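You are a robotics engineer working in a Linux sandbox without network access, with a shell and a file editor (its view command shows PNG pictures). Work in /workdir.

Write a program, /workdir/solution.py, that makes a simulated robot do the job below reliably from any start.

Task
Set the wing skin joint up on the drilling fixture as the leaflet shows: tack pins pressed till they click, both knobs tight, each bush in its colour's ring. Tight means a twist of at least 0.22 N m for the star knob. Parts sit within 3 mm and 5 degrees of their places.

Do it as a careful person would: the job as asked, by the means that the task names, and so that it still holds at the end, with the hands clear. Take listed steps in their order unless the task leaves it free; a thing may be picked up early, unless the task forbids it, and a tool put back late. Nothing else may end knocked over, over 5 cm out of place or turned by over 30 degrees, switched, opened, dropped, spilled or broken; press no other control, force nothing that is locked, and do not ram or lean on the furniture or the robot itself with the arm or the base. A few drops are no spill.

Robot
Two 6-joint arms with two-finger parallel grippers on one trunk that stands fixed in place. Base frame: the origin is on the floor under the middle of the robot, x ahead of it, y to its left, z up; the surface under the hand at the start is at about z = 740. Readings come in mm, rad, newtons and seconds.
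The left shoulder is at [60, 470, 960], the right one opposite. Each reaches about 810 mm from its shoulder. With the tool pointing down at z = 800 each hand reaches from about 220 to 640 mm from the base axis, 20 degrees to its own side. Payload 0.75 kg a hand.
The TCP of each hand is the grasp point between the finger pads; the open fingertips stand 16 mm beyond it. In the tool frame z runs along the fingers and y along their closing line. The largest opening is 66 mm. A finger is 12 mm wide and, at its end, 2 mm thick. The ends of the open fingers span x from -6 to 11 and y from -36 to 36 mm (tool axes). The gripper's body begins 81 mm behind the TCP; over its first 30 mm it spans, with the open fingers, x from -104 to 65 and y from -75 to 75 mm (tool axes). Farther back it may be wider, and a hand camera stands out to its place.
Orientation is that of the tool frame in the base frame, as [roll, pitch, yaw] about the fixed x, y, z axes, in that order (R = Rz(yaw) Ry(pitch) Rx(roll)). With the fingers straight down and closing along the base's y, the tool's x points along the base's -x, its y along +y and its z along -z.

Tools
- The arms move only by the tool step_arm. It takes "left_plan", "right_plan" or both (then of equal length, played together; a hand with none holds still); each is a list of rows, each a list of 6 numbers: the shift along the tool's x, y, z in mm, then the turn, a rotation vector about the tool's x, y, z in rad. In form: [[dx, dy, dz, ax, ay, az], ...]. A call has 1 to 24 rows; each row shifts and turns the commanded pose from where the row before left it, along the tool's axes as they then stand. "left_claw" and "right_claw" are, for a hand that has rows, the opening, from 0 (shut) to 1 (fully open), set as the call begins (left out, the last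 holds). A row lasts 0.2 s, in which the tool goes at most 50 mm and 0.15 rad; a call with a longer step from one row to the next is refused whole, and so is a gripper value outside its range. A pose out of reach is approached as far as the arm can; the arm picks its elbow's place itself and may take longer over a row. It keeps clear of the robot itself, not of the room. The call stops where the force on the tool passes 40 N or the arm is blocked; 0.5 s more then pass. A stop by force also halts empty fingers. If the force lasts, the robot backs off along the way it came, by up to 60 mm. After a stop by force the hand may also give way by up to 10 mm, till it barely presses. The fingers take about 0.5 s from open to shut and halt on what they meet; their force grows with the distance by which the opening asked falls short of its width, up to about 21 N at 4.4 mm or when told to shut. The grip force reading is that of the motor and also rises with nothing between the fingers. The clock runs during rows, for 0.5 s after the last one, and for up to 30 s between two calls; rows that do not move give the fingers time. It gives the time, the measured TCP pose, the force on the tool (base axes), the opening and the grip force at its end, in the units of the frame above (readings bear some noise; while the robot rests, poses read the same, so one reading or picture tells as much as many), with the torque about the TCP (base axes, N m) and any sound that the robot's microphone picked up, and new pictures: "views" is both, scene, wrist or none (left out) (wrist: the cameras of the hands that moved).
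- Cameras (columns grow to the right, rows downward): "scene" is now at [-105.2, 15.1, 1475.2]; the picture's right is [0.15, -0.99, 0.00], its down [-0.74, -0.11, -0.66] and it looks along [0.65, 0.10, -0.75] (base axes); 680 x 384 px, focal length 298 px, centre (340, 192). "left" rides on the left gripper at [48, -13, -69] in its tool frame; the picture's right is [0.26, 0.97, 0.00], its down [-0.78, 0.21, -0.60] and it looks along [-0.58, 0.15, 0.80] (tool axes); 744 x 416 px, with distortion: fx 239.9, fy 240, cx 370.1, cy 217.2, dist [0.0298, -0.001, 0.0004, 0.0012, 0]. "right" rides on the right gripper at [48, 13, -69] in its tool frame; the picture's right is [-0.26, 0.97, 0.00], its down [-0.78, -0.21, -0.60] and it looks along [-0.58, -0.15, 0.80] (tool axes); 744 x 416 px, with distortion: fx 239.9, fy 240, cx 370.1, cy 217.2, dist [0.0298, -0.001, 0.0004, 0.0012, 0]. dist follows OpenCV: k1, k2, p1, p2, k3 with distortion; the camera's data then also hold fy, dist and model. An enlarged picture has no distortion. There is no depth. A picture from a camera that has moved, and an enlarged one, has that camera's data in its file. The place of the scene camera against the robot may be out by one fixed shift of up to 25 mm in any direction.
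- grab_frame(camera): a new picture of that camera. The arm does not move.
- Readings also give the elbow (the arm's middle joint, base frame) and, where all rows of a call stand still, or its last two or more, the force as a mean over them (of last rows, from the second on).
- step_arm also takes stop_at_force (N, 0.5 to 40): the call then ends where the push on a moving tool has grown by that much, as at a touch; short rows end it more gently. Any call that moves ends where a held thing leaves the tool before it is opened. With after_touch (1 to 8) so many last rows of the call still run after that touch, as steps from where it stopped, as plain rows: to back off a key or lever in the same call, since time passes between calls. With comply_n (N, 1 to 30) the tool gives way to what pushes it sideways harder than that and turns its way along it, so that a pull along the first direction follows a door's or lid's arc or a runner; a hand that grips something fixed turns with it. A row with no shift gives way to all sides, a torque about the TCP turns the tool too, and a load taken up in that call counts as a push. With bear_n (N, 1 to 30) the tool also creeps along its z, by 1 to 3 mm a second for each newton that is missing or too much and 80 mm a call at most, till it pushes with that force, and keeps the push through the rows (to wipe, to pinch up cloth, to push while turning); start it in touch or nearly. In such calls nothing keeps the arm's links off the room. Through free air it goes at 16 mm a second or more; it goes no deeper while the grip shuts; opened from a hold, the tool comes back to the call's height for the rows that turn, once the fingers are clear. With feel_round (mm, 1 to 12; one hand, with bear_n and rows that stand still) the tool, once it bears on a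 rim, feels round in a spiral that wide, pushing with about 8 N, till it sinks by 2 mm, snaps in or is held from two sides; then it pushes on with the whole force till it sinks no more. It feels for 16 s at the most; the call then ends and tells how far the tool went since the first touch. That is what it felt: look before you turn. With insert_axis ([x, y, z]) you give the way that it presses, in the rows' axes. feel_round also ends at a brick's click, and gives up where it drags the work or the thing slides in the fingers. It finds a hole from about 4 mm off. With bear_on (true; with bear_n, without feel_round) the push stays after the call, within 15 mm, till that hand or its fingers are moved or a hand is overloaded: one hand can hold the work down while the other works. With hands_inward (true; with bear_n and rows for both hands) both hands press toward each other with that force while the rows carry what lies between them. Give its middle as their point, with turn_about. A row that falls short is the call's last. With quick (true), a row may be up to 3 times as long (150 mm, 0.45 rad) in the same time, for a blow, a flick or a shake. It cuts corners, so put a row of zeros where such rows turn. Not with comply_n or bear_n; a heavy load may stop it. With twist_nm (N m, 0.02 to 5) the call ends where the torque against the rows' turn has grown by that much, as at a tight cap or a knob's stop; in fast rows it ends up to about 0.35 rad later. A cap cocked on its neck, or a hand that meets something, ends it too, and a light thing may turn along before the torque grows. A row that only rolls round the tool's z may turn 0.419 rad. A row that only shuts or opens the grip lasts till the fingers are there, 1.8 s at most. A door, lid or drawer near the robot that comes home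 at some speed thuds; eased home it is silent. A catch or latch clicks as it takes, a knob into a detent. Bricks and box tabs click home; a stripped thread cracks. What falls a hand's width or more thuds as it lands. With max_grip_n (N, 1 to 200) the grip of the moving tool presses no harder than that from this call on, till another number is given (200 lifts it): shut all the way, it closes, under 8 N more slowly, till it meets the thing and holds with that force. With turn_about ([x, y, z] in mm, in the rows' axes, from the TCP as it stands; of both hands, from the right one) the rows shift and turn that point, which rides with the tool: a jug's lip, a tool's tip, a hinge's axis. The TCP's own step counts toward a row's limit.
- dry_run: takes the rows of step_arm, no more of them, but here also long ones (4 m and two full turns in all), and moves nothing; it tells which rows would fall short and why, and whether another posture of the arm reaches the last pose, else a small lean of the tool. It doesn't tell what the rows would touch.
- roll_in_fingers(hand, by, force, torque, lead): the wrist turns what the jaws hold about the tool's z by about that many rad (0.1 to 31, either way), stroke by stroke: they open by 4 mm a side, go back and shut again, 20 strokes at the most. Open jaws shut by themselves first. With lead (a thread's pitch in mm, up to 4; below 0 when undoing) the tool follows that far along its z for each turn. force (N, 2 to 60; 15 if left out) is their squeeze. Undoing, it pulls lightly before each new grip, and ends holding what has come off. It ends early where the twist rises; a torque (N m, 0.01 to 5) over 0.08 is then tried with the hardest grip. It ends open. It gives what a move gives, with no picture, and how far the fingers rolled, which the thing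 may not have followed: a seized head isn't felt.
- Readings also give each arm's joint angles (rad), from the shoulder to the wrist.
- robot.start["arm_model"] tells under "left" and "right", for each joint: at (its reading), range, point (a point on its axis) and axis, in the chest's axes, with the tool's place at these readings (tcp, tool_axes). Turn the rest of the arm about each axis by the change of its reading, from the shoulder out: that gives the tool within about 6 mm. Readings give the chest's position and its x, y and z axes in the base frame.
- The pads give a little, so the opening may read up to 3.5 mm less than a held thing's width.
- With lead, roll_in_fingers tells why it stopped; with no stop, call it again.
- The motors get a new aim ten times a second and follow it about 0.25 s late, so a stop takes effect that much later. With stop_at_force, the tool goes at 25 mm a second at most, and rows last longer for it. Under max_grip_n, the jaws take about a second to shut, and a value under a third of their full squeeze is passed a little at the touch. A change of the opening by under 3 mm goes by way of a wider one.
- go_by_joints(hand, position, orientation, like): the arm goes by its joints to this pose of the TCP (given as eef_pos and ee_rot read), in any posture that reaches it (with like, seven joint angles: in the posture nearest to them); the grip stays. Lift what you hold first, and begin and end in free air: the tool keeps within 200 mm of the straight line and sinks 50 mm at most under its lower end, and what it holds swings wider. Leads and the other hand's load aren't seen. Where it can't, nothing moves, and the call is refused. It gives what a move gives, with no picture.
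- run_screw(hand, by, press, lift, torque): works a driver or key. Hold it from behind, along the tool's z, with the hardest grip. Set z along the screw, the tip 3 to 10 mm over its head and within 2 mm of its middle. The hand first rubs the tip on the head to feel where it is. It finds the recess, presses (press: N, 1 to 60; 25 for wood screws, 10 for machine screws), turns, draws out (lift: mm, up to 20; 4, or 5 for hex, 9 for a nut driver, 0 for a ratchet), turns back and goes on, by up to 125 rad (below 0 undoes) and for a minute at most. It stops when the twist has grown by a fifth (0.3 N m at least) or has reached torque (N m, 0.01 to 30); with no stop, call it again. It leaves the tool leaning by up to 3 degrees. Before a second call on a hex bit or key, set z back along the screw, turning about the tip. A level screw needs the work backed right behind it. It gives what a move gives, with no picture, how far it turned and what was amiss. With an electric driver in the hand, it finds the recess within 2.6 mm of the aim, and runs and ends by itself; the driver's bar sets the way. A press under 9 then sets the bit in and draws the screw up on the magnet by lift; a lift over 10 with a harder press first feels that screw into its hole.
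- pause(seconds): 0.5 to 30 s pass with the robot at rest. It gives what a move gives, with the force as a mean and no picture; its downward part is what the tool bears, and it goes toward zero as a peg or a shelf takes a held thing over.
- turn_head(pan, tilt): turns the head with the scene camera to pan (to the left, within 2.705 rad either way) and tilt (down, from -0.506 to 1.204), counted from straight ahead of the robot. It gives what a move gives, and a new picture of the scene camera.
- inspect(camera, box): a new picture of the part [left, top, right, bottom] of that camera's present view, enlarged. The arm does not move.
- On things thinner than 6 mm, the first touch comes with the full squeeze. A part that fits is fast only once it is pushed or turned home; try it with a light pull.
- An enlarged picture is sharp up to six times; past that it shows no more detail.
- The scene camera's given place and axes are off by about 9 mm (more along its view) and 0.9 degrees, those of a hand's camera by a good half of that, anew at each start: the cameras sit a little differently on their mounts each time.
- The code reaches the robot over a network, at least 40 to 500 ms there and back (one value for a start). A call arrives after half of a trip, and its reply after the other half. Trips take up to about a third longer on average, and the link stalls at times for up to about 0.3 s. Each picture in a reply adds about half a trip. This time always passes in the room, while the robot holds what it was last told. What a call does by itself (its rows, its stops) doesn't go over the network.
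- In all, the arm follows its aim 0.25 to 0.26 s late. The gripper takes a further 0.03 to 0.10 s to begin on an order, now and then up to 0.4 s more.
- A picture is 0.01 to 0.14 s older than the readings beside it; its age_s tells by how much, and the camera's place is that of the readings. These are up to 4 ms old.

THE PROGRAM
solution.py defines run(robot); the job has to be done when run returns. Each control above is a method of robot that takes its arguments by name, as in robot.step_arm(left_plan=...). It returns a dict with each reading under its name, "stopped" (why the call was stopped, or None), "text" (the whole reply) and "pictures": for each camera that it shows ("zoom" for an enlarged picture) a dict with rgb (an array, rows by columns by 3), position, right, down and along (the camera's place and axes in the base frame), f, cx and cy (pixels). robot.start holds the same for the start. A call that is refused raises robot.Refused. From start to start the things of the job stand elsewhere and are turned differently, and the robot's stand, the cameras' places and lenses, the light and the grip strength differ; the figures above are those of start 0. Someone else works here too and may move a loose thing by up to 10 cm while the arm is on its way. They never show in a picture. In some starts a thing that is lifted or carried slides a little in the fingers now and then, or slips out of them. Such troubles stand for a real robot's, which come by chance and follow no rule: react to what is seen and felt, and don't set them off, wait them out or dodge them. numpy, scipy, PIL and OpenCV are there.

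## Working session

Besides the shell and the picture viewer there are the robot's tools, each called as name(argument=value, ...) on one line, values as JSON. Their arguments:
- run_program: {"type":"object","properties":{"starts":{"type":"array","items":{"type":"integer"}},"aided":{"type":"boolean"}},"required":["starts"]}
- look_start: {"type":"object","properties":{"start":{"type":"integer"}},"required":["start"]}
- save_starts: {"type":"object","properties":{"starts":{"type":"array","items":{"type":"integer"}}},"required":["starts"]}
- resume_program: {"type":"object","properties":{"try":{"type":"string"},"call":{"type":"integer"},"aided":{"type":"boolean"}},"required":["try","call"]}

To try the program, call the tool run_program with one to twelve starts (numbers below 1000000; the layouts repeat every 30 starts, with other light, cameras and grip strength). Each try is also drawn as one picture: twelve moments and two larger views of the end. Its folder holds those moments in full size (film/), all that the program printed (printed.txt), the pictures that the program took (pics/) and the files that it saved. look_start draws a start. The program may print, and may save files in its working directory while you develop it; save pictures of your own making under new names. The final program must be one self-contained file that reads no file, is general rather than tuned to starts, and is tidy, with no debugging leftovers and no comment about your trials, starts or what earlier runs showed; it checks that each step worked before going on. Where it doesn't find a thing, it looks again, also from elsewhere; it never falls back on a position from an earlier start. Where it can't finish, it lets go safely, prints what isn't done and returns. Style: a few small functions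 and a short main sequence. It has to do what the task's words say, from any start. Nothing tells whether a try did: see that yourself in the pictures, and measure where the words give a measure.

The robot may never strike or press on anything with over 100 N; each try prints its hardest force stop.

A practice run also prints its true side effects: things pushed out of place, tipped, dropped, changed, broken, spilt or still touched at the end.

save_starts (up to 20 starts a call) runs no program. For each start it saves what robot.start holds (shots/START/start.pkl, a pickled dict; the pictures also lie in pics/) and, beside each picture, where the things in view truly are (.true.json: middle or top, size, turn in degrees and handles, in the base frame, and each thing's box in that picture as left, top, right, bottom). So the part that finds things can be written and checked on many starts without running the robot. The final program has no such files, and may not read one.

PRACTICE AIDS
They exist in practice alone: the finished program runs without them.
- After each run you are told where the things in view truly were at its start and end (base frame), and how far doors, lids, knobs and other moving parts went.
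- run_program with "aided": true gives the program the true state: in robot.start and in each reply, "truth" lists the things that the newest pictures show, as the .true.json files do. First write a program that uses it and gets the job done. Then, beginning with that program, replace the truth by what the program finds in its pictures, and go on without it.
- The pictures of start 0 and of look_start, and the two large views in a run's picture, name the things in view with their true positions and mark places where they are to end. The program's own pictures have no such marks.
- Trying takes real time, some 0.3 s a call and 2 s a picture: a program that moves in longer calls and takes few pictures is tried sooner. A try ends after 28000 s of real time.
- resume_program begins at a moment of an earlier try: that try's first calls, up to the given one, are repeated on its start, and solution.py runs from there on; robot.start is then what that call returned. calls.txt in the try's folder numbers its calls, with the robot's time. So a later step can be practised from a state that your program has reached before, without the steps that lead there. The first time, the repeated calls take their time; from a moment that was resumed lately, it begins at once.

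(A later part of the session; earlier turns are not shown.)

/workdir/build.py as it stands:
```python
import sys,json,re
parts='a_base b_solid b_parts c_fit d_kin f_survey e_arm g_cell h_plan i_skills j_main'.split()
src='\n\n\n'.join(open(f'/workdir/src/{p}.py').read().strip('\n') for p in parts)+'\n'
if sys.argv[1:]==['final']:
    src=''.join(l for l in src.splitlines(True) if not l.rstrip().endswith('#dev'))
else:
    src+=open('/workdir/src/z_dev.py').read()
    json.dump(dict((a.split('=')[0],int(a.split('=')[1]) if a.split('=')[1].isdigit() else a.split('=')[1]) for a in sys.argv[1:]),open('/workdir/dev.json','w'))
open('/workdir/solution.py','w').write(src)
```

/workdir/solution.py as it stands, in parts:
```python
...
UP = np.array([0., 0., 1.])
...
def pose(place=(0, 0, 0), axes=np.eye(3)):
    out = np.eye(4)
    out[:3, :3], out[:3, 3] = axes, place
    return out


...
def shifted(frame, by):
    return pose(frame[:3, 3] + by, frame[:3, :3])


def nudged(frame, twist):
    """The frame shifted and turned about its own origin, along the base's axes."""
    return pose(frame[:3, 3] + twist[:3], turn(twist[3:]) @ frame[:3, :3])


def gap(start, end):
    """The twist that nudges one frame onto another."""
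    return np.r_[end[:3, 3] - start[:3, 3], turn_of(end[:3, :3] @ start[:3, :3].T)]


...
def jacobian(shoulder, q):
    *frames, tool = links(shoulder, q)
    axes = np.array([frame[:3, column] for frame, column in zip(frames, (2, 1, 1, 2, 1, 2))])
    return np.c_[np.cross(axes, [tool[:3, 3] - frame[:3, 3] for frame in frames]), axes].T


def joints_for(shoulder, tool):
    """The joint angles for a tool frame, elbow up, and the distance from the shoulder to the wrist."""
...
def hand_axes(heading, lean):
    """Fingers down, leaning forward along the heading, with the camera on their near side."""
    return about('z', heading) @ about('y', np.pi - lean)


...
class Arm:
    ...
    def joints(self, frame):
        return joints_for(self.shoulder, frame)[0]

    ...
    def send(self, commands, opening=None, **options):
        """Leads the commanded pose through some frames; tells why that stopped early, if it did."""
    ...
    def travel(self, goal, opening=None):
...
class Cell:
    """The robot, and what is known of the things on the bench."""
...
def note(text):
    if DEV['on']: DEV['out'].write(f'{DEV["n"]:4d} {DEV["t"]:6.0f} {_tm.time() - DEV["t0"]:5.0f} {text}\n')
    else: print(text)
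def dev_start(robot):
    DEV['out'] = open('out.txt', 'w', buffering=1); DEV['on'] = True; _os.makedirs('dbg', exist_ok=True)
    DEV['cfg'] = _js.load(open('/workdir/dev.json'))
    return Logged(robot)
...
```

```bash
cd /workdir && cat runs/012_start2/out.txt
```

```text
  20     30    13 one
  7.0   8.0   9.4  10.3   7.4   6.8   5.8   5.6   6.5   6.4   4.7   4.2   5.5   5.2
-47.5 -41.9 -38.3 -38.9 -36.5 -38.4 -40.7 -39.6 -36.3 -40.2 -38.4 -35.6 -37.7 -36.5
  8.7  -1.6  -3.8  -1.8  -8.5  -5.8  -3.5  -1.9  -6.7   0.0  -4.8  -9.5  -5.0  -7.9
  1.1  -1.1  -1.4  -3.6  -0.6  -3.0  -2.1  -0.4  -0.0   0.6   3.1   3.6   0.9   1.0
  1.1   6.0   8.1   2.0   8.1   2.6  -3.8  -1.6   4.9  -2.0   1.8   6.9   2.1   6.1
 11.8   9.7  10.7  12.1   9.1   6.3   2.2   3.3   4.1   5.8   1.0   2.3   4.6   1.6
 -5.3  -6.6  -6.5  -7.4  -7.2  -7.7  -8.5  -7.4  -7.1  -7.1  -7.2  -7.0  -7.2  -7.0
 -3.2  -3.0  -3.7  -3.9  -2.5  -1.9  -1.6  -1.9  -2.3  -2.5  -1.9  -1.6  -1.9  -1.7
-24.3 -24.3 -22.9 -22.7 -23.1 -23.4 -23.9 -22.7 -22.2 -22.3 -22.4 -22.2 -22.2 -22.4
 16.8  17.4  18.3  10.2  17.5  15.3   1.0  15.1  16.9   9.1  15.7  16.8  10.7  16.7
  35     57    25 hold
  5.7   7.8   6.3   6.2   7.6   6.9   7.3   5.5   6.1   7.6   7.4   8.5   8.0   7.3
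-40.3 -41.6 -39.5 -36.4 -39.1 -39.6 -37.9 -39.2 -35.0 -36.8 -34.9 -36.9 -39.7 -36.4
 -3.7  -1.7  -4.8  -6.3  -1.7  -3.4  -6.4  -3.2  -7.6  -5.3  -8.6  -4.8   1.1  -6.8
 -0.3  -0.3  -1.1   0.8  -1.6   1.1   1.4   2.1  -0.1  -1.2   1.2   3.1   0.4  -1.1
  5.2   5.7   3.5   4.8  -0.6   3.7   7.7   0.9   4.3   0.8   4.6   6.2  -1.0   6.7
  0.8   2.9   2.4   3.0   5.1   5.1   5.6   5.3   4.0   6.0   5.1   6.9   9.7   6.8
 -6.7  -6.6  -7.3  -7.0  -7.4  -7.0  -6.9  -7.2  -7.2  -7.8  -7.7  -6.7  -6.8  -6.9
 -1.8  -3.0  -2.0  -2.3  -2.7  -2.7  -2.9  -2.2  -2.1  -2.7  -2.9  -4.0  -3.4  -2.5
-24.0 -24.1 -23.8 -22.3 -22.6 -23.1 -23.0 -22.7 -21.7 -22.1 -21.7 -21.6 -21.6 -22.2
 15.9  16.5  11.2  12.3   8.2  16.7  16.3  16.3  10.8   6.0  17.5  15.5  14.4  17.1
  50     72    32 gbj
  5.0   5.6   6.7   4.8   5.9   5.7   4.2   5.1   5.0   5.0   5.6   5.6   4.1   3.5
-39.0 -39.6 -41.3 -38.9 -39.1 -41.8 -37.7 -40.3 -40.3 -36.1 -39.8 -37.5 -39.0 -36.5
 -1.3  -1.9   1.4  -3.0  -2.3   3.8  -6.7  -2.5  -1.1  -6.7  -0.4  -5.2  -2.2  -7.3
 -2.0  -3.8  -0.9   0.5  -1.6   0.0   2.3   0.9  -0.4   1.9  -0.8   1.8   0.4   3.0
  5.1  -4.6  -2.2   0.5  -1.7  -2.2   3.6  -2.6   0.3   5.4  -1.7   3.2  -3.2   1.6
  9.7   5.9   4.5   0.4   3.3   4.8   0.6   1.7   2.7   0.2   2.0   0.7   3.2   1.4
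 -5.7  -8.0  -7.0  -7.0  -7.5  -6.2  -7.2  -7.8  -6.7  -6.7  -7.0  -7.0  -7.4  -7.4
 -1.3  -1.3  -2.5  -1.6  -1.8  -2.2  -1.4  -1.8  -1.6  -1.8  -1.9  -2.2  -1.2  -1.2
-22.7 -23.2 -23.0 -22.7 -22.8 -22.3 -22.9 -23.2 -22.8 -21.9 -22.2 -22.1 -22.1 -22.0
 17.3   5.7  18.2  17.2   8.4  16.8  16.5   9.9  16.1  16.5  15.4  16.7   8.3  17.7
  65    106    46 slow
  6.2   4.6   5.3   6.3   7.3   8.4   9.5  10.1   9.3   8.8   9.6   9.0   9.9   9.1
-40.0 -38.2 -38.5 -37.2 -34.1 -35.5 -37.0 -37.7 -41.4 -39.7 -41.4 -40.6 -38.4 -38.6
  3.3  -3.6  -1.6  -3.5  -8.7  -3.8  -0.3   2.2  10.4   8.1  11.4  15.8  11.6  13.1
 -1.7   0.5  -1.9  -3.9  -6.6  -5.0  -7.6  -8.9  -7.8  -5.6  -7.1  -6.7  -4.2  -5.7
 -2.6   2.2  -1.7   5.0  -3.9   0.2   2.1  -8.4 -12.1  -5.8 -14.1 -11.4  -8.5 -14.1
  5.8   3.1   5.3   5.9   6.1   8.8   9.8  10.7   7.6   5.1   6.1  10.2  10.0   9.4
 -6.3  -6.7  -7.1  -6.3  -9.3  -7.5  -6.5  -8.1  -6.8  -5.9  -7.0  -4.9  -5.4  -5.9
 -2.2  -1.4  -1.5  -1.7  -1.5  -2.6  -2.9  -3.1  -3.2  -3.2  -3.5  -3.5  -4.2  -3.6
-21.9 -22.6 -22.4 -22.3 -22.2 -21.4 -21.4 -21.1 -20.6 -20.2 -20.1 -18.4 -18.2 -17.9
 16.6   9.4  10.8  16.7  -1.9  13.2  13.9   3.8   9.4  17.0  11.5  16.4  12.4  11.4
```

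View /workdir/runs/010_start2/dbg/0145.jpg

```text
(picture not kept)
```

View /workdir/runs/010_start2/dbg/0120.jpg

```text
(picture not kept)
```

```bash
cd /workdir && python build.py; cat >> solution.py <<'E'

def run(robot):
    robot = dev_start(robot)
    cell = Cell(robot); L, R = cell.arms
    R.travel(R.home)
    for T in (pose([480, 130, 835], hand_axes(-1.57, .4)),):
      L.travel(shifted(T,UP*15)); T=shifted(T,UP*15)
      J = jacobian(L.shoulder, L.joints(T))
      d = L.joints(shifted(T,UP*5))-L.joints(T); s=np.sign(d); s[0]=1; note(f'{d*5e3} {joints_for(L.shoulder,T)}')
      def back(k3=.03, k=1): return np.r_[0,0,25,0,0,0]+k*J@np.array([.02,-s[2]*k3/2,s[2]*k3,s[3]*.012,-s[2]*k3/2,s[5]*.016])
      ease=lambda n,p=1: [(1-(i+1)/n)**p for i in range(n)]
      for name,b,prof in (('old',back(k=0),[.5,1,.75,.5,.33,.17,.08,0]),('lin8',back(),[.6,1,1]+ease(8)),('quad8',back(),[.6,1,1]+ease(8,2)),('lin20',back(),[.6,1,1]+ease(20)),('quad20',back(),[.6,1,1]+ease(20,2)),
                          ('fast2',back(),[.6,1,1]+ease(2)),('lin4',back(),[.6,1,1]+ease(4)),('vert20',back(k=0),[.6,1,1]+ease(20))):
        out=[]
        for k in range(12):
            L.send([nudged(T,b*x) for x in prof])
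            out.append(np.r_[gap(T,L.reading)*np.repeat((1,1e3),3),(L.joints(T)-L.joints(L.reading))*1e3])
        a=np.array(out[1:]); note(f'{name:7s} mean {a.mean(0).round(1)}\n{"":26s}sd {a.std(0).round(2)}')
E
```

```text
(no output)
```

run_program(starts=[2,3])

```text
start 2: the program ran to its end; ended at 356 s after 101 calls; force stops 0; side effects: none; picture: runs/013_start2/film.png
truly, at the start (base frame, mm): backing board middle [270.0, 431.0, 748.0], turned 88.0 degrees; skin panel middle [436.0, 269.0, 752.0], turned -5.0 degrees; skin panel middle [452.0, 398.0, 752.0], turned 0.0 degrees; primed splice stringer middle [291.0, -38.0, 752.0], turned -75.0 degrees; drill jig bar middle [414.0, -270.0, 746.0], turned 0.0 degrees; blue slip bush middle [582.0, -101.0, 761.0], turned 170.0 degrees; blue slip bush middle [514.0, -202.0, 761.0], turned -116.0 degrees; yellow slip bush middle [469.0, -326.0, 761.0], turned -2.0 degrees; yellow slip bush middle [603.0, -146.0, 761.0], turned -139.0 degrees; white slip bush middle [626.0, -472.0, 761.0], turned 47.0 degrees; white slip bush middle [704.0, -329.0, 761.0], turned -83.0 degrees; brass spacer middle [360.0, -614.0, 752.0], turned 103.0 degrees; brass spacer middle [306.0, -387.0, 752.0], turned 107.0 degrees; copper tack pin middle [373.0, -370.0, 784.0], turned -90.0 degrees; copper tack pin middle [373.0, -420.0, 784.0], turned -90.0 degrees; copper tack pin middle [419.0, -370.0, 784.0], turned -90.0 degrees
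truly, at the end (base frame, mm): backing board middle [270.0, 431.0, 748.0], turned 88.0 degrees; skin panel middle [436.0, 269.0, 752.0], turned -5.0 degrees; skin panel middle [452.0, 398.0, 752.0], turned 0.0 degrees; primed splice stringer middle [291.0, -38.0, 752.0], turned -75.0 degrees; drill jig bar middle [414.0, -270.0, 746.0], turned 0.0 degrees; blue slip bush middle [582.0, -101.0, 761.0], turned 170.0 degrees; blue slip bush middle [514.0, -202.0, 761.0], turned -116.0 degrees; yellow slip bush middle [469.0, -326.0, 761.0], turned -2.0 degrees; yellow slip bush middle [603.0, -146.0, 761.0], turned -139.0 degrees; white slip bush middle [626.0, -472.0, 761.0], turned 47.0 degrees; white slip bush middle [704.0, -329.0, 761.0], turned -83.0 degrees; brass spacer middle [360.0, -614.0, 752.0], turned 103.0 degrees; brass spacer middle [306.0, -387.0, 752.0], turned 107.0 degrees; copper tack pin middle [373.0, -370.0, 784.0], turned -90.0 degrees; copper tack pin middle [373.0, -420.0, 784.0], turned -90.0 degrees; copper tack pin middle [419.0, -370.0, 784.0], turned -90.0 degrees

start 3: the program ran to its end; ended at 351 s after 101 calls; force stops 0; side effects: none; picture: runs/013_start3/film.png
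truly, at the start (base frame, mm): backing board middle [316.0, 325.0, 748.0], turned -87.0 degrees; skin panel middle [525.0, 303.0, 752.0], turned 154.0 degrees; skin panel middle [595.0, 546.0, 752.0], turned 1.0 degrees; primed splice stringer middle [312.0, 43.0, 752.0], turned -85.0 degrees; drill jig bar middle [466.0, -216.0, 746.0], turned 0.0 degrees; blue slip bush middle [575.0, -476.0, 761.0], turned -38.0 degrees; blue slip bush middle [369.0, -277.0, 761.0], turned -102.0 degrees; yellow slip bush middle [685.0, -168.0, 761.0], turned -92.0 degrees; yellow slip bush middle [708.0, -374.0, 761.0], turned 111.0 degrees; white slip bush middle [284.0, -359.0, 761.0], turned 116.0 degrees; white slip bush middle [590.0, -156.0, 761.0], turned 28.0 degrees; brass spacer middle [403.0, -69.0, 752.0], turned -118.0 degrees; brass spacer middle [282.0, -277.0, 752.0], turned 67.0 degrees; copper tack pin middle [423.0, -320.0, 784.0], turned -90.0 degrees; copper tack pin middle [423.0, -370.0, 784.0], turned -90.0 degrees; copper tack pin middle [469.0, -320.0, 784.0], turned -90.0 degrees
truly, at the end (base frame, mm): backing board middle [316.0, 325.0, 748.0], turned -87.0 degrees; skin panel middle [525.0, 303.0, 752.0], turned 154.0 degrees; skin panel middle [595.0, 546.0, 752.0], turned 1.0 degrees; primed splice stringer middle [312.0, 43.0, 752.0], turned -85.0 degrees; drill jig bar middle [466.0, -216.0, 746.0], turned 0.0 degrees; blue slip bush middle [575.0, -476.0, 761.0], turned -38.0 degrees; blue slip bush middle [369.0, -277.0, 761.0], turned -102.0 degrees; yellow slip bush middle [685.0, -168.0, 761.0], turned -92.0 degrees; yellow slip bush middle [708.0, -374.0, 761.0], turned 111.0 degrees; white slip bush middle [284.0, -359.0, 761.0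], turned 116.0 degrees; white slip bush middle [590.0, -156.0, 761.0], turned 28.0 degrees; brass spacer middle [403.0, -69.0, 752.0], turned -118.0 degrees; brass spacer middle [282.0, -277.0, 752.0], turned 67.0 degrees; copper tack pin middle [423.0, -320.0, 784.0], turned -90.0 degrees; copper tack pin middle [423.0, -370.0, 784.0], turned -90.0 degrees; copper tack pin middle [469.0, -320.0, 784.0], turned -90.0 degrees
```

```bash
cd /workdir && cat runs/013_start*/out.txt
```

```text
   5     14     6 [  0.    -38.275 -22.405  17.945  55.405 -30.568] (array([-0.558,  0.635,  1.393, -0.422,  0.938,  1.234]), np.float64(500.57699514223447))
  17     43    17 old     mean [ -2.2   0.4  -6.4   7.4   9.1  -3.5   1.8 -10.   -3.2  -0.9   1.1  -1.8]
                          sd [0.55 0.26 0.65 0.77 1.19 0.64 0.71 1.8  3.52 1.03 2.87 1.76]
  29     79    30 lin8    mean [  2.6   3.5  -4.3  14.4   9.6  10.1  -5.3 -13.4  12.8 -13.7 -10.8  16. ]
                          sd [1.88 2.18 2.57 4.16 2.58 2.79 5.69 4.24 5.67 5.8  6.33 7.1 ]
  41    114    46 quad8   mean [  2.9   3.6  -4.1  18.8  10.    8.8  -4.5 -15.1  17.9 -19.5 -16.1  20.2]
                          sd [1.63 1.5  2.04 2.49 2.81 2.87 3.89 3.06 3.25 2.44 3.13 3.37]
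  53    179    69 lin20   mean [  0.1   6.8  -3.8   7.2  -0.3  23.   -7.4   8.3 -27.5  -5.2  21.1  11.1]
                          sd [ 3.51  1.65  3.42  2.33  4.04  6.38  5.51  8.07 23.39  5.02 21.37  2.42]
  65    244    92 quad20  mean [ -5.6   7.4  -8.9   6.7  -1.8  29.8  -1.8  17.9 -64.8   1.6  52.3   8.9]
                          sd [0.59 0.35 1.28 1.76 2.71 2.75 0.85 1.93 3.94 2.69 4.34 3.91]
  77    265   101 fast2   mean [ -6.4   7.1  -9.    5.3  -4.2  28.2  -0.4  20.6 -70.2   3.3  57.4   5.9]
                          sd [1.45 0.91 0.92 1.42 1.9  2.29 2.16 2.38 6.47 2.36 3.73 3.22]
  89    291   110 lin4    mean [ -5.5   8.1  -9.9   4.4  -6.1  30.5  -2.9  19.7 -72.3   4.8  61.9   3. ]
                          sd [0.88 0.99 1.3  1.03 2.22 2.14 1.68 1.69 5.94 2.2  4.72 3.9 ]
 101    356   133 vert20  mean [ -6.8   6.2 -17.2   2.9  -7.   28.6   1.4   8.  -79.1  12.4  80.9  -6. ]
                          sd [0.58 0.84 3.3  0.93 1.01 1.89 1.65 6.17 2.68 2.62 7.4  3.27]
   5     15     6 [  0.    -38.275 -22.405  17.945  55.405 -30.568] (array([-0.558,  0.635,  1.393, -0.422,  0.938,  1.234]), np.float64(500.57699514223447))
  17     42    16 old     mean [-1.7  0.9 -5.8 11.   7.  -2.6  2.2 -9.1 -1.8 -6.9  0.   2.9]
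                          sd [0.43 0.26 0.63 0.85 1.37 1.51 0.69 1.24 1.2  1.03 1.36 2.43]
  29     78    30 lin8    mean [  2.2   3.   -4.8  13.3   8.8   7.2  -4.5 -13.8  11.3 -11.9  -8.8  12. ]
                          sd [1.02 0.52 1.07 2.39 2.33 2.1  1.19 1.95 6.87 4.49 5.08 5.29]
  41    113    45 quad8   mean [  2.9   2.9  -4.   16.9   8.9   7.3  -3.9 -15.3  18.  -17.6 -14.7  17.8]
                          sd [0.81 0.94 1.27 2.12 1.72 2.81 1.69 0.99 4.3  1.96 3.87 3.07]
  53    177    67 lin20   mean [ -1.5   5.9  -7.4  10.8   4.3  22.3  -4.    2.4 -29.1  -5.8  23.7  13.3]
                          sd [ 2.21  0.73  1.09  3.24  3.22  6.94  1.58  8.71 19.65  4.86 16.27  3.97]
  65    241    90 quad20  mean [ -5.3   7.8  -8.7   7.4  -3.6  29.2  -2.1  18.9 -65.3   0.   53.    8.6]
                          sd [0.66 0.34 0.76 2.27 1.64 2.13 1.19 1.28 3.65 3.12 3.25 2.72]
  77    262    98 fast2   mean [ -6.1   7.3  -8.9   5.3  -4.   30.8  -1.   20.6 -69.9   2.9  57.5   8.2]
                          sd [0.87 1.28 1.07 1.64 2.98 1.81 3.01 2.04 5.45 3.04 4.84 4.76]
  89    287   108 lin4    mean [ -5.2   8.6  -9.9   2.7  -7.   31.8  -4.3  20.6 -74.7   7.   64.5   0.6]
                          sd [0.55 0.96 0.92 3.03 2.21 2.34 2.5  1.73 4.62 4.63 4.78 6.86]
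 101    351   129 vert20  mean [ -6.6   6.3 -16.9   4.9  -7.9  28.5   1.8   8.1 -77.6   9.   79.8  -3.2]
                          sd [0.58 0.65 3.61 1.38 1.8  1.9  1.31 6.51 2.97 2.8  7.78 4.73]
```

```bash
cd /workdir; ls; ls src runs | head -80; wc -l src/*; cat build.py
```

```text
build.py
dev.json
dev.py
mont.py
old
pics
runs
shots
solution.py
src
start0
tmp
runs:
002_start1
003_start0
004_start1
004_start10
004_start2
004_start3
004_start4
004_start5
004_start6
004_start7
004_start8
004_start9
005_start0
005_start1
005_start3
006_start0
007_start1
007_start2
008_start1
009_start1
010_start1
010_start2
011_start2
012_start2
013_start2
013_start3

src:
a_base.py
b_parts.py
b_solid.py
c_fit.py
d_kin.py
e0.py
e1.py
e2.py
e3.py
e_arm.py
f_survey.py
g_cell.py
h_plan.py
i_skills.py
j_main.py
log.py
z_dev.py
   70 src/a_base.py
   58 src/b_parts.py
  127 src/b_solid.py
  231 src/c_fit.py
   42 src/d_kin.py
   22 src/e0.py
   31 src/e1.py
   33 src/e2.py
   26 src/e3.py
  179 src/e_arm.py
  128 src/f_survey.py
  107 src/g_cell.py
   86 src/h_plan.py
   99 src/i_skills.py
   47 src/j_main.py
   18 src/log.py
   60 src/z_dev.py
 1364 total
import sys,json,re
parts='a_base b_solid b_parts c_fit d_kin f_survey e_arm g_cell h_plan i_skills j_main'.split()
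src='\n\n\n'.join(open(f'/workdir/src/{p}.py').read().strip('\n') for p in parts)+'\n'
if sys.argv[1:]==['final']:
    src=''.join(l for l in src.splitlines(True) if not l.rstrip().endswith('#dev'))
else:
    src+=open('/workdir/src/z_dev.py').read()
    json.dump(dict((a.split('=')[0],int(a.split('=')[1]) if a.split('=')[1].isdigit() else a.split('=')[1]) for a in sys.argv[1:]),open('/workdir/dev.json','w'))
open('/workdir/solution.py','w').write(src)
```

```bash
cd /workdir; cat src/a_base.py src/b_solid.py src/b_parts.py
```

```text
"""Sets the wing skin joint up on the drilling fixture.

Every part has a solid model whose edges are fitted to the pictures. The fits tell where the
parts lie, how they sit in the fingers and where the hands truly are. Units: mm, rad, N.
"""
import functools
import itertools

import cv2
import numpy as np
from scipy.ndimage import gaussian_filter1d, maximum_filter1d
from scipy.spatial import ConvexHull
from scipy.spatial.transform import Rotation

cv2.setNumThreads(1)
norm, inv = np.linalg.norm, np.linalg.inv
UP = np.array([0., 0., 1.])
TABLE = 740.


class Trouble(Exception):
    """A step did not work."""


# ---------------------------------------------------------------- poses

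def turn(vector):
    return cv2.Rodrigues(np.array(vector, float))[0]


def turn_of(matrix):
    return Rotation.from_matrix(matrix).as_rotvec()


def pose(place=(0, 0, 0), axes=np.eye(3)):
    out = np.eye(4)
    out[:3, :3], out[:3, 3] = axes, place
    return out


def flat(x, y, z, yaw=0.):
    return pose((x, y, z), turn(UP * yaw))


def apply(frame, points):
    return np.asarray(points) @ frame[:3, :3].T + frame[:3, 3]


def shifted(frame, by):
    return pose(frame[:3, 3] + by, frame[:3, :3])


def nudged(frame, twist):
    """The frame shifted and turned about its own origin, along the base's axes."""
    return pose(frame[:3, 3] + twist[:3], turn(twist[3:]) @ frame[:3, :3])


def gap(start, end):
    """The twist that nudges one frame onto another."""
    return np.r_[end[:3, 3] - start[:3, 3], turn_of(end[:3, :3] @ start[:3, :3].T)]


def yaw_of(frame):
    return np.arctan2(frame[1, 0], frame[0, 0])


def unit(vectors):
    return vectors / (norm(vectors, axis=-1, keepdims=True) + 1e-12)


# ---------------------------------------------------------------- solid models

COLOURS = dict(wood=(215, 170, 125), plate=(76, 83, 96), steel=(144, 141, 137), alu=(168, 166, 168),
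               green=(144, 167, 86), red=(157, 46, 33), brown=(145, 94, 66), blue=(71, 100, 192),
               yellow=(250, 212, 59), white=(255, 253, 250), brass=(165, 120, 36), copper=(165, 75, 28),
               black=(55, 55, 57), grey=(100, 102, 106), hole=(50, 35, 28), paper=(215, 212, 198))


class Hull:
    """A convex solid."""

    def __init__(self, points, colour, edges=True):
        self.points = np.array(points, float)
        self.colour, self.has_edges = colour, edges
        hull = ConvexHull(self.points)
        self.planes = np.unique(hull.equations.round(6), axis=0)
        self.middle = self.points.mean(0)
        self.reach = norm(self.points - self.middle, axis=1).max()
        self.lines = [self.points[list(set(hull.simplices[i]) & set(hull.simplices[j]))]
                      for i in range(len(hull.simplices)) for j in hull.neighbors[i]
                      if i < j and hull.equations[i, :3] @ hull.equations[j, :3] < .9]

    def edges(self, eye, step):
        return [along_line(a, b, step) for a, b in self.lines]

    def hit(self, eye, rays):
        """Distance along each ray to the surface, and the normal's upward part there."""
        slope = rays @ self.planes[:, :3].T + 1e-12
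        far = -(self.planes[:, :3] @ eye + self.planes[:, 3]) / slope
        entry = np.where(slope < 0, far, -np.inf)
        near = entry.max(1)
        inside = (near <= np.where(slope > 0, far, np.inf).min(1)) & (near > 0)
        return np.where(inside, near, np.inf), self.planes[entry.argmax(1), :3]


class Rod:
    """An upright cylinder; with no height it is a painted ring or a hole's mouth."""

    def __init__(self, x, y, radius, low, high, colour, edges='tsb'):
        self.xy, self.radius, self.low, self.high = np.array([x, y], float), radius, low, high
        self.colour, self.has_edges, self.lines = colour, edges, []
        self.middle = np.r_[x, y, (low + high) / 2]
        self.reach = np.hypot(radius, (high - low) / 2)
        self.points = np.array([(x + radius * np.cos(a), y + radius * np.sin(a), z)
                                for a in np.arange(16) * np.pi / 8 for z in (low, high)])

    def edges(self, eye, step):
        angle = np.linspace(0, 2 * np.pi, int(np.clip(8 * self.radius / step, 10, 60)), endpoint=False)
        out = np.c_[np.cos(angle), np.sin(angle), 0 * angle]
        found = [(np.r_[self.xy, z] + self.radius * out, np.cross(UP, out))
                 for z, key in ((self.high, 't'), (self.low, 'b')) if key in self.has_edges]
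        dx, dy = eye[:2] - self.xy
        if 's' in self.has_edges and np.hypot(dx, dy) > 1.2 * self.radius:
            for side in (-1, 1):
                a = np.arctan2(dy, dx) + side * np.arccos(self.radius / np.hypot(dx, dy))
                xy = self.xy + self.radius * np.array([np.cos(a), np.sin(a)])
                found.append(along_line(np.r_[xy, self.low], np.r_[xy, self.high], step * .7))
        return found

    def hit(self, eye, rays):
        off = eye[:2] - self.xy
        a, b = (rays[:, :2] ** 2).sum(1) + 1e-12, rays[:, :2] @ off
        square = b * b - a * (off @ off - self.radius ** 2)
        root = np.sqrt(np.abs(square))
        caps = np.sort((np.array([self.low, self.high]) - eye[2]) / (rays[:, 2:] + 1e-12), axis=1)
        wall = (-b - root) / a
        near = np.maximum(wall, caps[:, 0])
        inside = (square > 0) & (near <= np.minimum((root - b) / a, caps[:, 1])) & (near > 0)
        radial = np.c_[(off + rays[:, :2] * wall[:, None]) / self.radius, 0 * a]
        return np.where(inside, near, np.inf), np.where((wall > caps[:, 0])[:, None], radial, -np.sign(rays[:, 2:]) * UP)


def along_line(a, b, step):
    count = int(norm(b - a) / step + .4)
    share = (np.arange(count)[:, None] + .5) / max(count, 1)
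    return a + share * (b - a), np.tile(unit(b - a), (count, 1))


def box(x, y, length, width, low, high, colour, edges=True):
    corners = itertools.product((x - length / 2, x + length / 2), (y - width / 2, y + width / 2), (low, high))
    return Hull(list(corners), colour, edges)


def disc(x, y, radius, z, colour='hole', layer=2):
    return Rod(x, y, radius, z - .05, z + .02 * layer, colour, 't')


class Body:
    """A rigid thing made of solids. Its frame is given in its parent's, if it has one."""

    def __init__(self, kind, frame=np.eye(4), parent=None):
        self.kind, self.local, self.parent = kind, frame, parent

    @property
    def solids(self):
        return MODELS.get(self.kind, [])

    @property
    def frame(self):
        return self.parent.frame @ self.local if self.parent else self.local

    @frame.setter
    def frame(self, value):
        self.local = inv(self.parent.frame) @ value if self.parent else value

    @property
    def place(self):
        return self.frame[:3, 3]

    def attach(self, parent):
        frame, self.parent = self.frame, parent
        self.frame = frame

    def rides_on(self, other):
        return self is other or bool(self.parent and self.parent.rides_on(other))

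    def outline(self, step=12):
        return apply(self.frame, outline_of(self.kind, step))


@functools.lru_cache(None)
def outline_of(kind, step):
    """Points all along the edges of a model."""
    return np.concatenate([solid.points for solid in MODELS[kind]]
                          + [along_line(a, b, step)[0] for solid in MODELS[kind] for a, b in solid.lines])


SIDES = (-1, 1)
CORNERS = list(itertools.product(SIDES, SIDES))
RINGS = [(-50, 16, 'yellow'), (50, -16, 'yellow'), (50, 16, 'blue'), (-50, -16, 'blue'),
         (0, 16, 'white'), (0, -16, 'white')]
LONG = dict(board=85, skin=100, stringer=155, jig=155)
BUSHES = ('blue', 'yellow', 'white')
BLOCK_HOLES = list(itertools.product((-92, -46, 0, 46, 92), (-25, 25)))


def fixture_model():
    solids = [Hull([(x * (185 - a), y * (85 - b), z) for x, y in CORNERS for a, b in ((0, 10), (10, 0), (3, 3))
                    for z in (0, 12)], 'plate')]
    for x in SIDES:
        solids += [box(100 * x, 0, 30, 160, 12, 28, 'steel'), box(155 * x, 0, 40, 58, 12, 32, 'steel'),
                   Rod(155 * x, 0, 4, 32, 86, 'steel', 's')]
    for x, y in CORNERS:
        solids += [disc(100 * x, 21 * y, 3.2, 28), Rod(100 * x, 58 * y, 3, 28, 36, 'steel', 's'),
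                   box(72.5 * x, 30 * y, 25, 8, 12, 22, 'steel'), Rod(166 * x, 66 * y, 5.3, 12, 16, 'steel', '')]
    return solids


def knob_model():
    lobe = ((0, 0), (-np.pi / 6, 14.2), (-.22, 18.2), (0, 20), (.22, 18.2), (np.pi / 6, 14.2))
    return [Hull([(r * np.cos(a + k * np.pi / 3), r * np.sin(a + k * np.pi / 3), z) for a, r in lobe for z in (11, 26)],
                 'black') for k in range(6)] + [Rod(0, 0, 10, 0, 11, 'steel', 's'), disc(0, 0, 4, 26)]


def finger_model(side):
    tip = itertools.product((-2.2, 7.9), (0, 1.37 * side), (16,))
    middle = itertools.product((-18.45, 16.85), (4.4 * side, 22.2 * side), (-30,))
    root = [(x, y * side, z) for x, z in ((-18, -29), (18.5, -29), (26, -41), (-24, -55), (28, -50), (-22, -85), (19, -85))
            for y in (2.5, 27)]
    return [Hull([*tip, *middle], 'black'), Hull(root, 'black', False)]


MODELS = {
    'fixture': fixture_model(),
    'board': [box(0, 0, 169, 50, 0, 16, 'brown')],
    'skin': [box(0, 0, 250, 75, 0, 4, 'alu'), box(0, 12, 160, 5, 4, 24, 'alu')]
            + [disc(100 * x, y, 3.3, 4) for x in SIDES for y in (20, -17)],
    'stringer': [box(0, 0, 344, 58, 0, 4, 'green'), box(0, 0, 250, 4, 4, 24, 'green')]
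                + [disc(100 * x, 21 * y, 3.3, 4) for x, y in CORNERS] + [disc(155 * x, 0, 4.5, 4) for x in SIDES],
    'jig': [box(0, 0, 150, 58, 0, 12, 'red'), box(0, 0, 344, 22, 0, 12, 'red')] + [disc(155 * x, 0, 4.4, 12) for x in SIDES]
           + [disc(x, y, 12.4, 12, colour, 1) for x, y, colour in RINGS] + [disc(x, y, 6.8, 12) for x, y, _ in RINGS],
    'block': [box(0, 0, 228, 92, 0, 32, 'grey')] + [disc(x, y, 7.1, 32) for x, y in BLOCK_HOLES],
    'pin': [Rod(0, 0, 6.4, 14, 51, 'copper'), Rod(0, 0, 3.1, 51, 60, 'steel', 's'), Rod(0, 0, 2.9, 0, 14, 'steel', 's')],
    'spacer': [Rod(0, 0, 11, 0, 24, 'brass'), disc(0, 0, 4.4, 24)],
    'knob': knob_model(),
    'leaflet': [Hull([(x, y + z * .52, z) for x in (-213, 213) for y in (0, 4) for z in (low, low + 52)], 'paper')
                for low in range(0, 260, 52)],
    'palm': [box(0, 0, 50, 150, -115, -81, 'black', False), box(50, 0, 30, 56, -111, -62, 'black', False),
             box(-62, 0, 84, 50, -150, -81, 'black', False), box(0, 0, 64, 64, -230, -110, 'black', False)],
    'link': [box(0, 0, 76, 76, -30, 330, 'black', False)],
    **{('finger', side): finger_model(side) for side in SIDES},
    **{colour: [Rod(0, 0, 10, 29, 42, colour), Rod(0, 0, 6, 0, 29, 'steel', 's'), disc(0, 0, 3.3, 42)] for colour in BUSHES},
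}
```

```bash
cd /workdir; cat src/c_fit.py src/d_kin.py
```

```text
# ---------------------------------------------------------------- fitting models to pictures

def tone(rgb):
    """Colour coordinates in which brightness counts less than hue."""
    level = np.log(np.maximum(np.asarray(rgb, np.float32), 0) + 25)
    return level - .6 * level.mean(-1, keepdims=True)


class View:
    """A picture, taken by the camera that a body stands for."""

    def __init__(self, picture, camera):
        self.camera, self.f = camera, picture['f']
        self.centre = np.array([picture['cx'], picture['cy']]) - .5
        self.rgb = picture['rgb']
        self.smooth = cv2.GaussianBlur(self.rgb.astype(np.float32), (0, 0), .8)
        self.size = np.array(self.rgb.shape[1::-1])
        some = self.smooth[::8, ::8].reshape(-1, 3)
        wood = some[(norm(unit(some) - unit(np.array(COLOURS['wood'])), axis=1) < .06) & (some[:, 0] > 90)]
        self.gain = COLOURS['wood'] / np.median(wood, axis=0) if len(wood) > 150 else np.full(3, 1.15)

    def masks(self):
        """For each of the COLOURS, the pixels that it explains about as well as any other, in light or shade."""
        seen = tone(self.smooth * self.gain)
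        off = {name: np.minimum(*(norm(seen - tone(np.multiply(rgb, shade)), axis=2) for shade in (1, .62)))
               for name, rgb in COLOURS.items()}
        least = np.min(list(off.values()), axis=0)
        masks = {name: distance < np.minimum(least + .07, .4) for name, distance in off.items()}
        return {**masks, 'print': ~masks['wood']}

    def project(self, points):
        seen = apply(inv(self.camera.frame), points)
        return self.f * seen[..., :2] / np.maximum(seen[..., 2:], 1e-3) + self.centre

    def rays(self, pixels):
        pixels = np.atleast_2d(pixels)
        return unit(np.c_[(pixels - self.centre) / self.f, np.ones(len(pixels))] @ self.camera.frame[:3, :3].T)

    def on_level(self, pixels, z):
        rays = self.rays(pixels)
        return self.camera.place + rays * (z - self.camera.place[2]) / rays[:, 2:]

    def shows(self, pixels, margin=3):
        return ((pixels > margin) & (pixels < self.size - 1 - margin)).all(-1)

    def colours(self, pixels):
        grid = np.asarray(pixels, np.float32).reshape(len(pixels), -1, 2)
        found = cv2.remap(self.smooth, grid[..., 0], grid[..., 1], cv2.INTER_CUBIC, borderMode=cv2.BORDER_REPLICATE)
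        return found.reshape(pixels.shape[:-1] + (3,))

    def flow(self, points, motion):
        """Pixel motion of points, for each of their motions (points x motions x 3)."""
        axes = self.camera.frame[:3, :3]
        seen, motion = ((points - self.camera.place) @ axes)[:, None], motion @ axes
        return self.f / seen[..., 2:] * (motion[..., :2] - seen[..., :2] / seen[..., 2:] * motion[..., 2:])


def cast(eye, rays, bodies):
    """Depth, expected colour and body index of what each ray meets first."""
    depth = np.where(rays[:, 2] < -.05, (TABLE - 6 - eye[2]) / np.minimum(rays[:, 2], -.05), 1e4)
    colour, owner = np.tile(np.array(COLOURS['wood'], float), (len(rays), 1)), np.full(len(rays), -1)
    for index, body in enumerate(bodies):
        frame = body.frame
        start, ways = apply(inv(frame), eye), rays @ frame[:3, :3]
        for solid in body.solids:
            to = solid.middle - start
            near = np.flatnonzero(to @ to - np.maximum(ways @ to, 0) ** 2 <= solid.reach ** 2)
            if len(near):
                far, normal = solid.hit(start, ways[near])
                first = far < depth[near]
                shade = .6 + .4 * (normal[first] @ frame[2, :3])
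                near = near[first]
                depth[near], owner[near] = far[first], index
                colour[near] = shade[:, None] * COLOURS[solid.colour]
    return depth, colour, owner


class Edges:
    """Points on the visible edges of some bodies in a view, with the colour step expected across each."""

    def __init__(self, view, bodies, scene, spacing=7):
        self.view, eye, parts = view, view.camera.place, [(np.zeros((0, 3)), np.zeros((0, 3)), np.zeros(0, int))]
        for index, body in enumerate(bodies):
            frame = body.frame
            start = apply(inv(frame), eye)
            for solid in body.solids:
                if solid.has_edges:
                    step = max(spacing * norm(solid.middle - start) / view.f, .5)
                    parts += [(apply(frame, p), t @ frame[:3, :3].T, np.full(len(p), index))
                              for p, t in solid.edges(start, step)]
        points, tangents, owner = map(np.concatenate, zip(*parts))
        keep = view.shows(view.project(points), 5) & ((points - eye) @ view.camera.frame[:3, 2] > 15)
        points, tangents, owner = points[keep], tangents[keep], owner[keep]
        pixels = view.project(points)
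        way = view.flow(points, tangents[:, None])[:, 0]
        normal = unit(way) @ np.array([[0., 1], [-1, 0]])
        depth, colour, _ = cast(eye, view.rays(np.r_[pixels, pixels + 1.5 * normal, pixels - 1.5 * normal]), scene)
        colour = colour.reshape(3, -1, 3)
        step, far = colour[1] - colour[2], norm(points - eye, axis=1)
        keep = (depth[:len(far)] > far - .6) & (norm(step, axis=1) > 14) & (norm(way, axis=1) > .15 * view.f / far)
        self.points, self.pixels, self.normal, self.step = points[keep], pixels[keep], normal[keep], unit(step[keep])
        self.owner = np.array(bodies + [None])[owner[keep]]

    def strength(self, reach):
        """How well the picture shows the expected step, at each whole offset along the normals."""
        if not len(self.pixels):
            return np.zeros((0, 2 * reach + 1))
        line = self.pixels[:, None] + np.arange(-reach - 1, reach + 2)[:, None] * self.normal[:, None]
        side = 2 * self.normal[:, None, ::-1] * (1, -1)
        left, right = self.view.colours(line + side), self.view.colours(line - side)
        mean = (left + right + self.view.colours(line)) / 3
        slope = (mean[:, 2:] - mean[:, :-2]) / 2
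        size = norm(slope, axis=2)
        fitting = np.maximum((slope * self.step[:, None]).sum(2), .35 * size)
        crossing = norm(left - right, axis=2)[:, 1:-1] / 4
        return fitting * size ** 2 / (size ** 2 + 3 * crossing ** 2 + 1e-6) * self.view.shows(line[:, 1:-1], 1)


def peaks(strength):
    """Edge quality from 0 to 1 at the strength's local maxima, and their offsets between pixels."""
    before, after = np.roll(strength, 1, 1), np.roll(strength, -1, 1)
    top = (strength >= before) & (strength > after) & (strength > 2)
    top[:, [0, -1]] = False
    fine = np.clip((after - before) / (2 * (2 * strength - before - after) + 1e-6), -.5, .5)
    return top * strength ** 2 / (strength ** 2 + 36), fine + np.arange(strength.shape[1]) - strength.shape[1] // 2


def search(quality, slopes, start, weight, random):
    """The parameters that put most points on edges: a cross-entropy search within the prior."""
    reach, rows = quality.shape[1] // 2, np.arange(len(quality))
    mean, spread = np.zeros(len(start)), np.eye(len(start)) * 1.1
    for _ in range(14):
        trials = mean + random.standard_normal((300, len(start))) @ spread.T
        trials[0], trials[1] = mean, 0
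        moves = trials @ slopes.T
        blur = np.clip(.3 * np.sqrt(moves.var(0).mean()), 1, 8)
        field = gaussian_filter1d(maximum_filter1d(quality, 2 * int(blur) + 1, axis=1), blur * .7, axis=1, mode='constant')
        score = field[rows, np.clip(np.rint(moves).astype(int) + reach, 0, 2 * reach)] @ weight
        order = np.argsort(.5 * ((trials + start) ** 2).sum(1) - score)
        best = trials[order[:30]]
        spread = np.linalg.cholesky(.75 * np.atleast_2d(np.cov((best - mean).T)) + .25 * spread @ spread.T
                                    + 1e-9 * np.eye(len(start)))
        mean = best[:12].mean(0)
    return mean


def loose(shift, tilt, axes=np.eye(3), pivot=(0, 0, 0)):
    """A prior: twists of one standard deviation, as columns. Tilts are in degrees, about a pivot off the origin."""
    sigma = np.r_[np.broadcast_to(shift, 3), np.radians(np.broadcast_to(tilt, 3))]
    twists = np.kron(np.eye(2), axes) * sigma
    twists[:3] += np.cross(pivot, twists[3:].T).T
    return twists[:, sigma > 0]


class Fit:
    """Moves the free bodies, within their priors, till the bodies' edges lie on those of the views."""

    def __init__(self, views, bodies, scene, free, rounds=2):
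        self.views, self.bodies, self.scene, self.free = views, bodies, scene, free
        self.first = {body: body.local for body in free}
        ends = np.cumsum([0] + [prior.shape[1] for prior in free.values()])
        self.span = {body: slice(a, b) for body, a, b in zip(free, ends, ends[1:])}
        self.x, self.info = np.zeros(ends[-1]), np.eye(ends[-1])
        random = np.random.default_rng(0)
        for scale in (1, .35, .2)[:rounds]:
            edges, slopes, weight = self.linearise(9)
            if len(slopes) >= 8:
                reach = int(np.clip(3 * scale * np.percentile(norm(slopes, axis=1), 80), 6, 110))
                quality = peaks(np.concatenate([e.strength(reach) for e in edges]))[0]
                self.move(scale * search(quality, slopes * scale, self.x * scale, weight * .5, random))
        for width in (2.2, 1.2):
            self.refine(width)

    def linearise(self, spacing):
        edges = [Edges(view, self.bodies, self.scene, spacing) for view in self.views]
        slopes = []
        for e in edges:
            motion = np.zeros((len(e.points), len(self.x), 3))
            for body, prior in self.free.items():
                share = np.array([owner.rides_on(body) for owner in e.owner], float) - e.view.camera.rides_on(body)
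                arm = (e.points - body.place)[:, None]
                motion[:, self.span[body]] = share[:, None, None] * (prior[:3].T + np.cross(prior[3:].T, arm))
            slopes.append((e.view.flow(e.points, motion) * e.normal[:, None]).sum(2))
        self.owner = np.concatenate([e.owner for e in edges])
        self.source = np.concatenate([np.full(len(e.owner), i) for i, e in enumerate(edges)])
        group = np.array([self.bodies.index(o) for o in self.owner], int) * len(edges) + self.source
        return edges, np.concatenate(slopes), np.minimum(1, np.sqrt(120 / np.maximum(np.bincount(group), 1)))[group]

    def move(self, by):
        self.x = self.x + by
        for body in sorted(self.free, key=lambda b: -sum(b.rides_on(other) for other in self.free)):
            body.frame = nudged(body.frame, self.free[body] @ by[self.span[body]])

    def refine(self, width):
        self.edges, slopes, weight = self.linearise(6)
        quality, offset = peaks(np.concatenate([e.strength(7) for e in self.edges]))
        by, rows = np.zeros(len(self.x)), np.arange(len(slopes))
        for _ in range(8):
            miss = offset - (slopes @ by)[:, None]
            trust = quality * np.exp(-.5 * (miss / width) ** 2)
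            pick = trust.argmax(1)
            pull = slopes.T * (trust[rows, pick] * weight)
            self.info = pull @ slopes + np.eye(len(by))
            by = np.linalg.solve(self.info, pull @ offset[rows, pick] - self.x)
        self.miss = miss[rows, pick]
        self.found = (np.abs(self.miss) < 1.6) & (quality[rows, pick] > .2)
        self.move(by)

    def support(self, body=None, view=None):
        """The share and the number of edge points that the pictures bear out."""
        mine = np.array([body is None or owner is body for owner in self.owner], bool)
        if view is not None:
            mine &= self.source == self.views.index(view)
        return self.found[mine].sum() / max(mine.sum(), 1), int(self.found[mine].sum())

    def spread(self, body):
        """The covariance that is left of the body's twist."""
        part = self.span[body]
        return self.free[body] @ inv(self.info)[part, part] @ self.free[body].T

    def undo(self):
        for body, frame in self.first.items():
            body.local = frame


def camera_frame(picture):
    axes = Rotation.from_matrix(np.c_[picture['right'], picture['down'], picture['along']]).as_matrix()
    return pose(picture['position'], axes)


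# ---------------------------------------------------------------- kinematics

UPPER, ELBOW_BEND, FOREARM, HAND = 305.85, .1961, 300., 199.75
LOWEST, HIGHEST = np.array([-3., -1.75, .1, -2.9, .12, -2.95]), np.array([3., 1.17, 3., 2.9, 2.1, 2.95])


def about(axis, angle):
    c, s = np.cos(angle), np.sin(angle)
    return np.array([[c, 0, s], [0, 1, 0], [-s, 0, c]] if axis == 'y' else [[c, -s, 0], [s, c, 0], [0, 0, 1]])


def links(shoulder, q):
    """The frames of the six joints, and the tool's."""
    frames, frame = [], pose(shoulder)
    offsets = (0 * UP, 0 * UP, UPPER * about('y', ELBOW_BEND)[:, 2], 0 * UP, FOREARM * UP, 0 * UP)
    for axis, angle, offset in zip('zyyzyz', q, offsets):
        frame = frame @ pose(offset, about(axis, angle))
        frames.append(frame)
    return frames + [frame @ pose(HAND * UP)]


def jacobian(shoulder, q):
    *frames, tool = links(shoulder, q)
    axes = np.array([frame[:3, column] for frame, column in zip(frames, (2, 1, 1, 2, 1, 2))])
    return np.c_[np.cross(axes, [tool[:3, 3] - frame[:3, 3] for frame in frames]), axes].T


def joints_for(shoulder, tool):
    """The joint angles for a tool frame, elbow up, and the distance from the shoulder to the wrist."""
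    x, y, z = wrist = tool[:3, 3] - HAND * tool[:3, 2] - shoulder
    stretch = norm(wrist)
    inner = np.arccos(np.clip((UPPER ** 2 + stretch ** 2 - FOREARM ** 2) / (2 * UPPER * stretch), -1, 1))
    outer = np.arccos(np.clip((stretch ** 2 - UPPER ** 2 - FOREARM ** 2) / (2 * UPPER * FOREARM), -1, 1))
    q = [np.arctan2(y, x), np.arctan2(np.hypot(x, y), z) - inner - ELBOW_BEND, outer + ELBOW_BEND]
    r = (about('z', q[0]) @ about('y', q[1] + q[2])).T @ tool[:3, :3]
    q += [np.arctan2(r[1, 2], r[0, 2]), np.arccos(np.clip(r[2, 2], -1, 1)), np.arctan2(r[2, 1], -r[2, 0])]
    return np.array(q), stretch


def hand_axes(heading, lean):
    """Fingers down, leaning forward along the heading, with the camera on their near side."""
    return about('z', heading) @ about('y', np.pi - lean)
```

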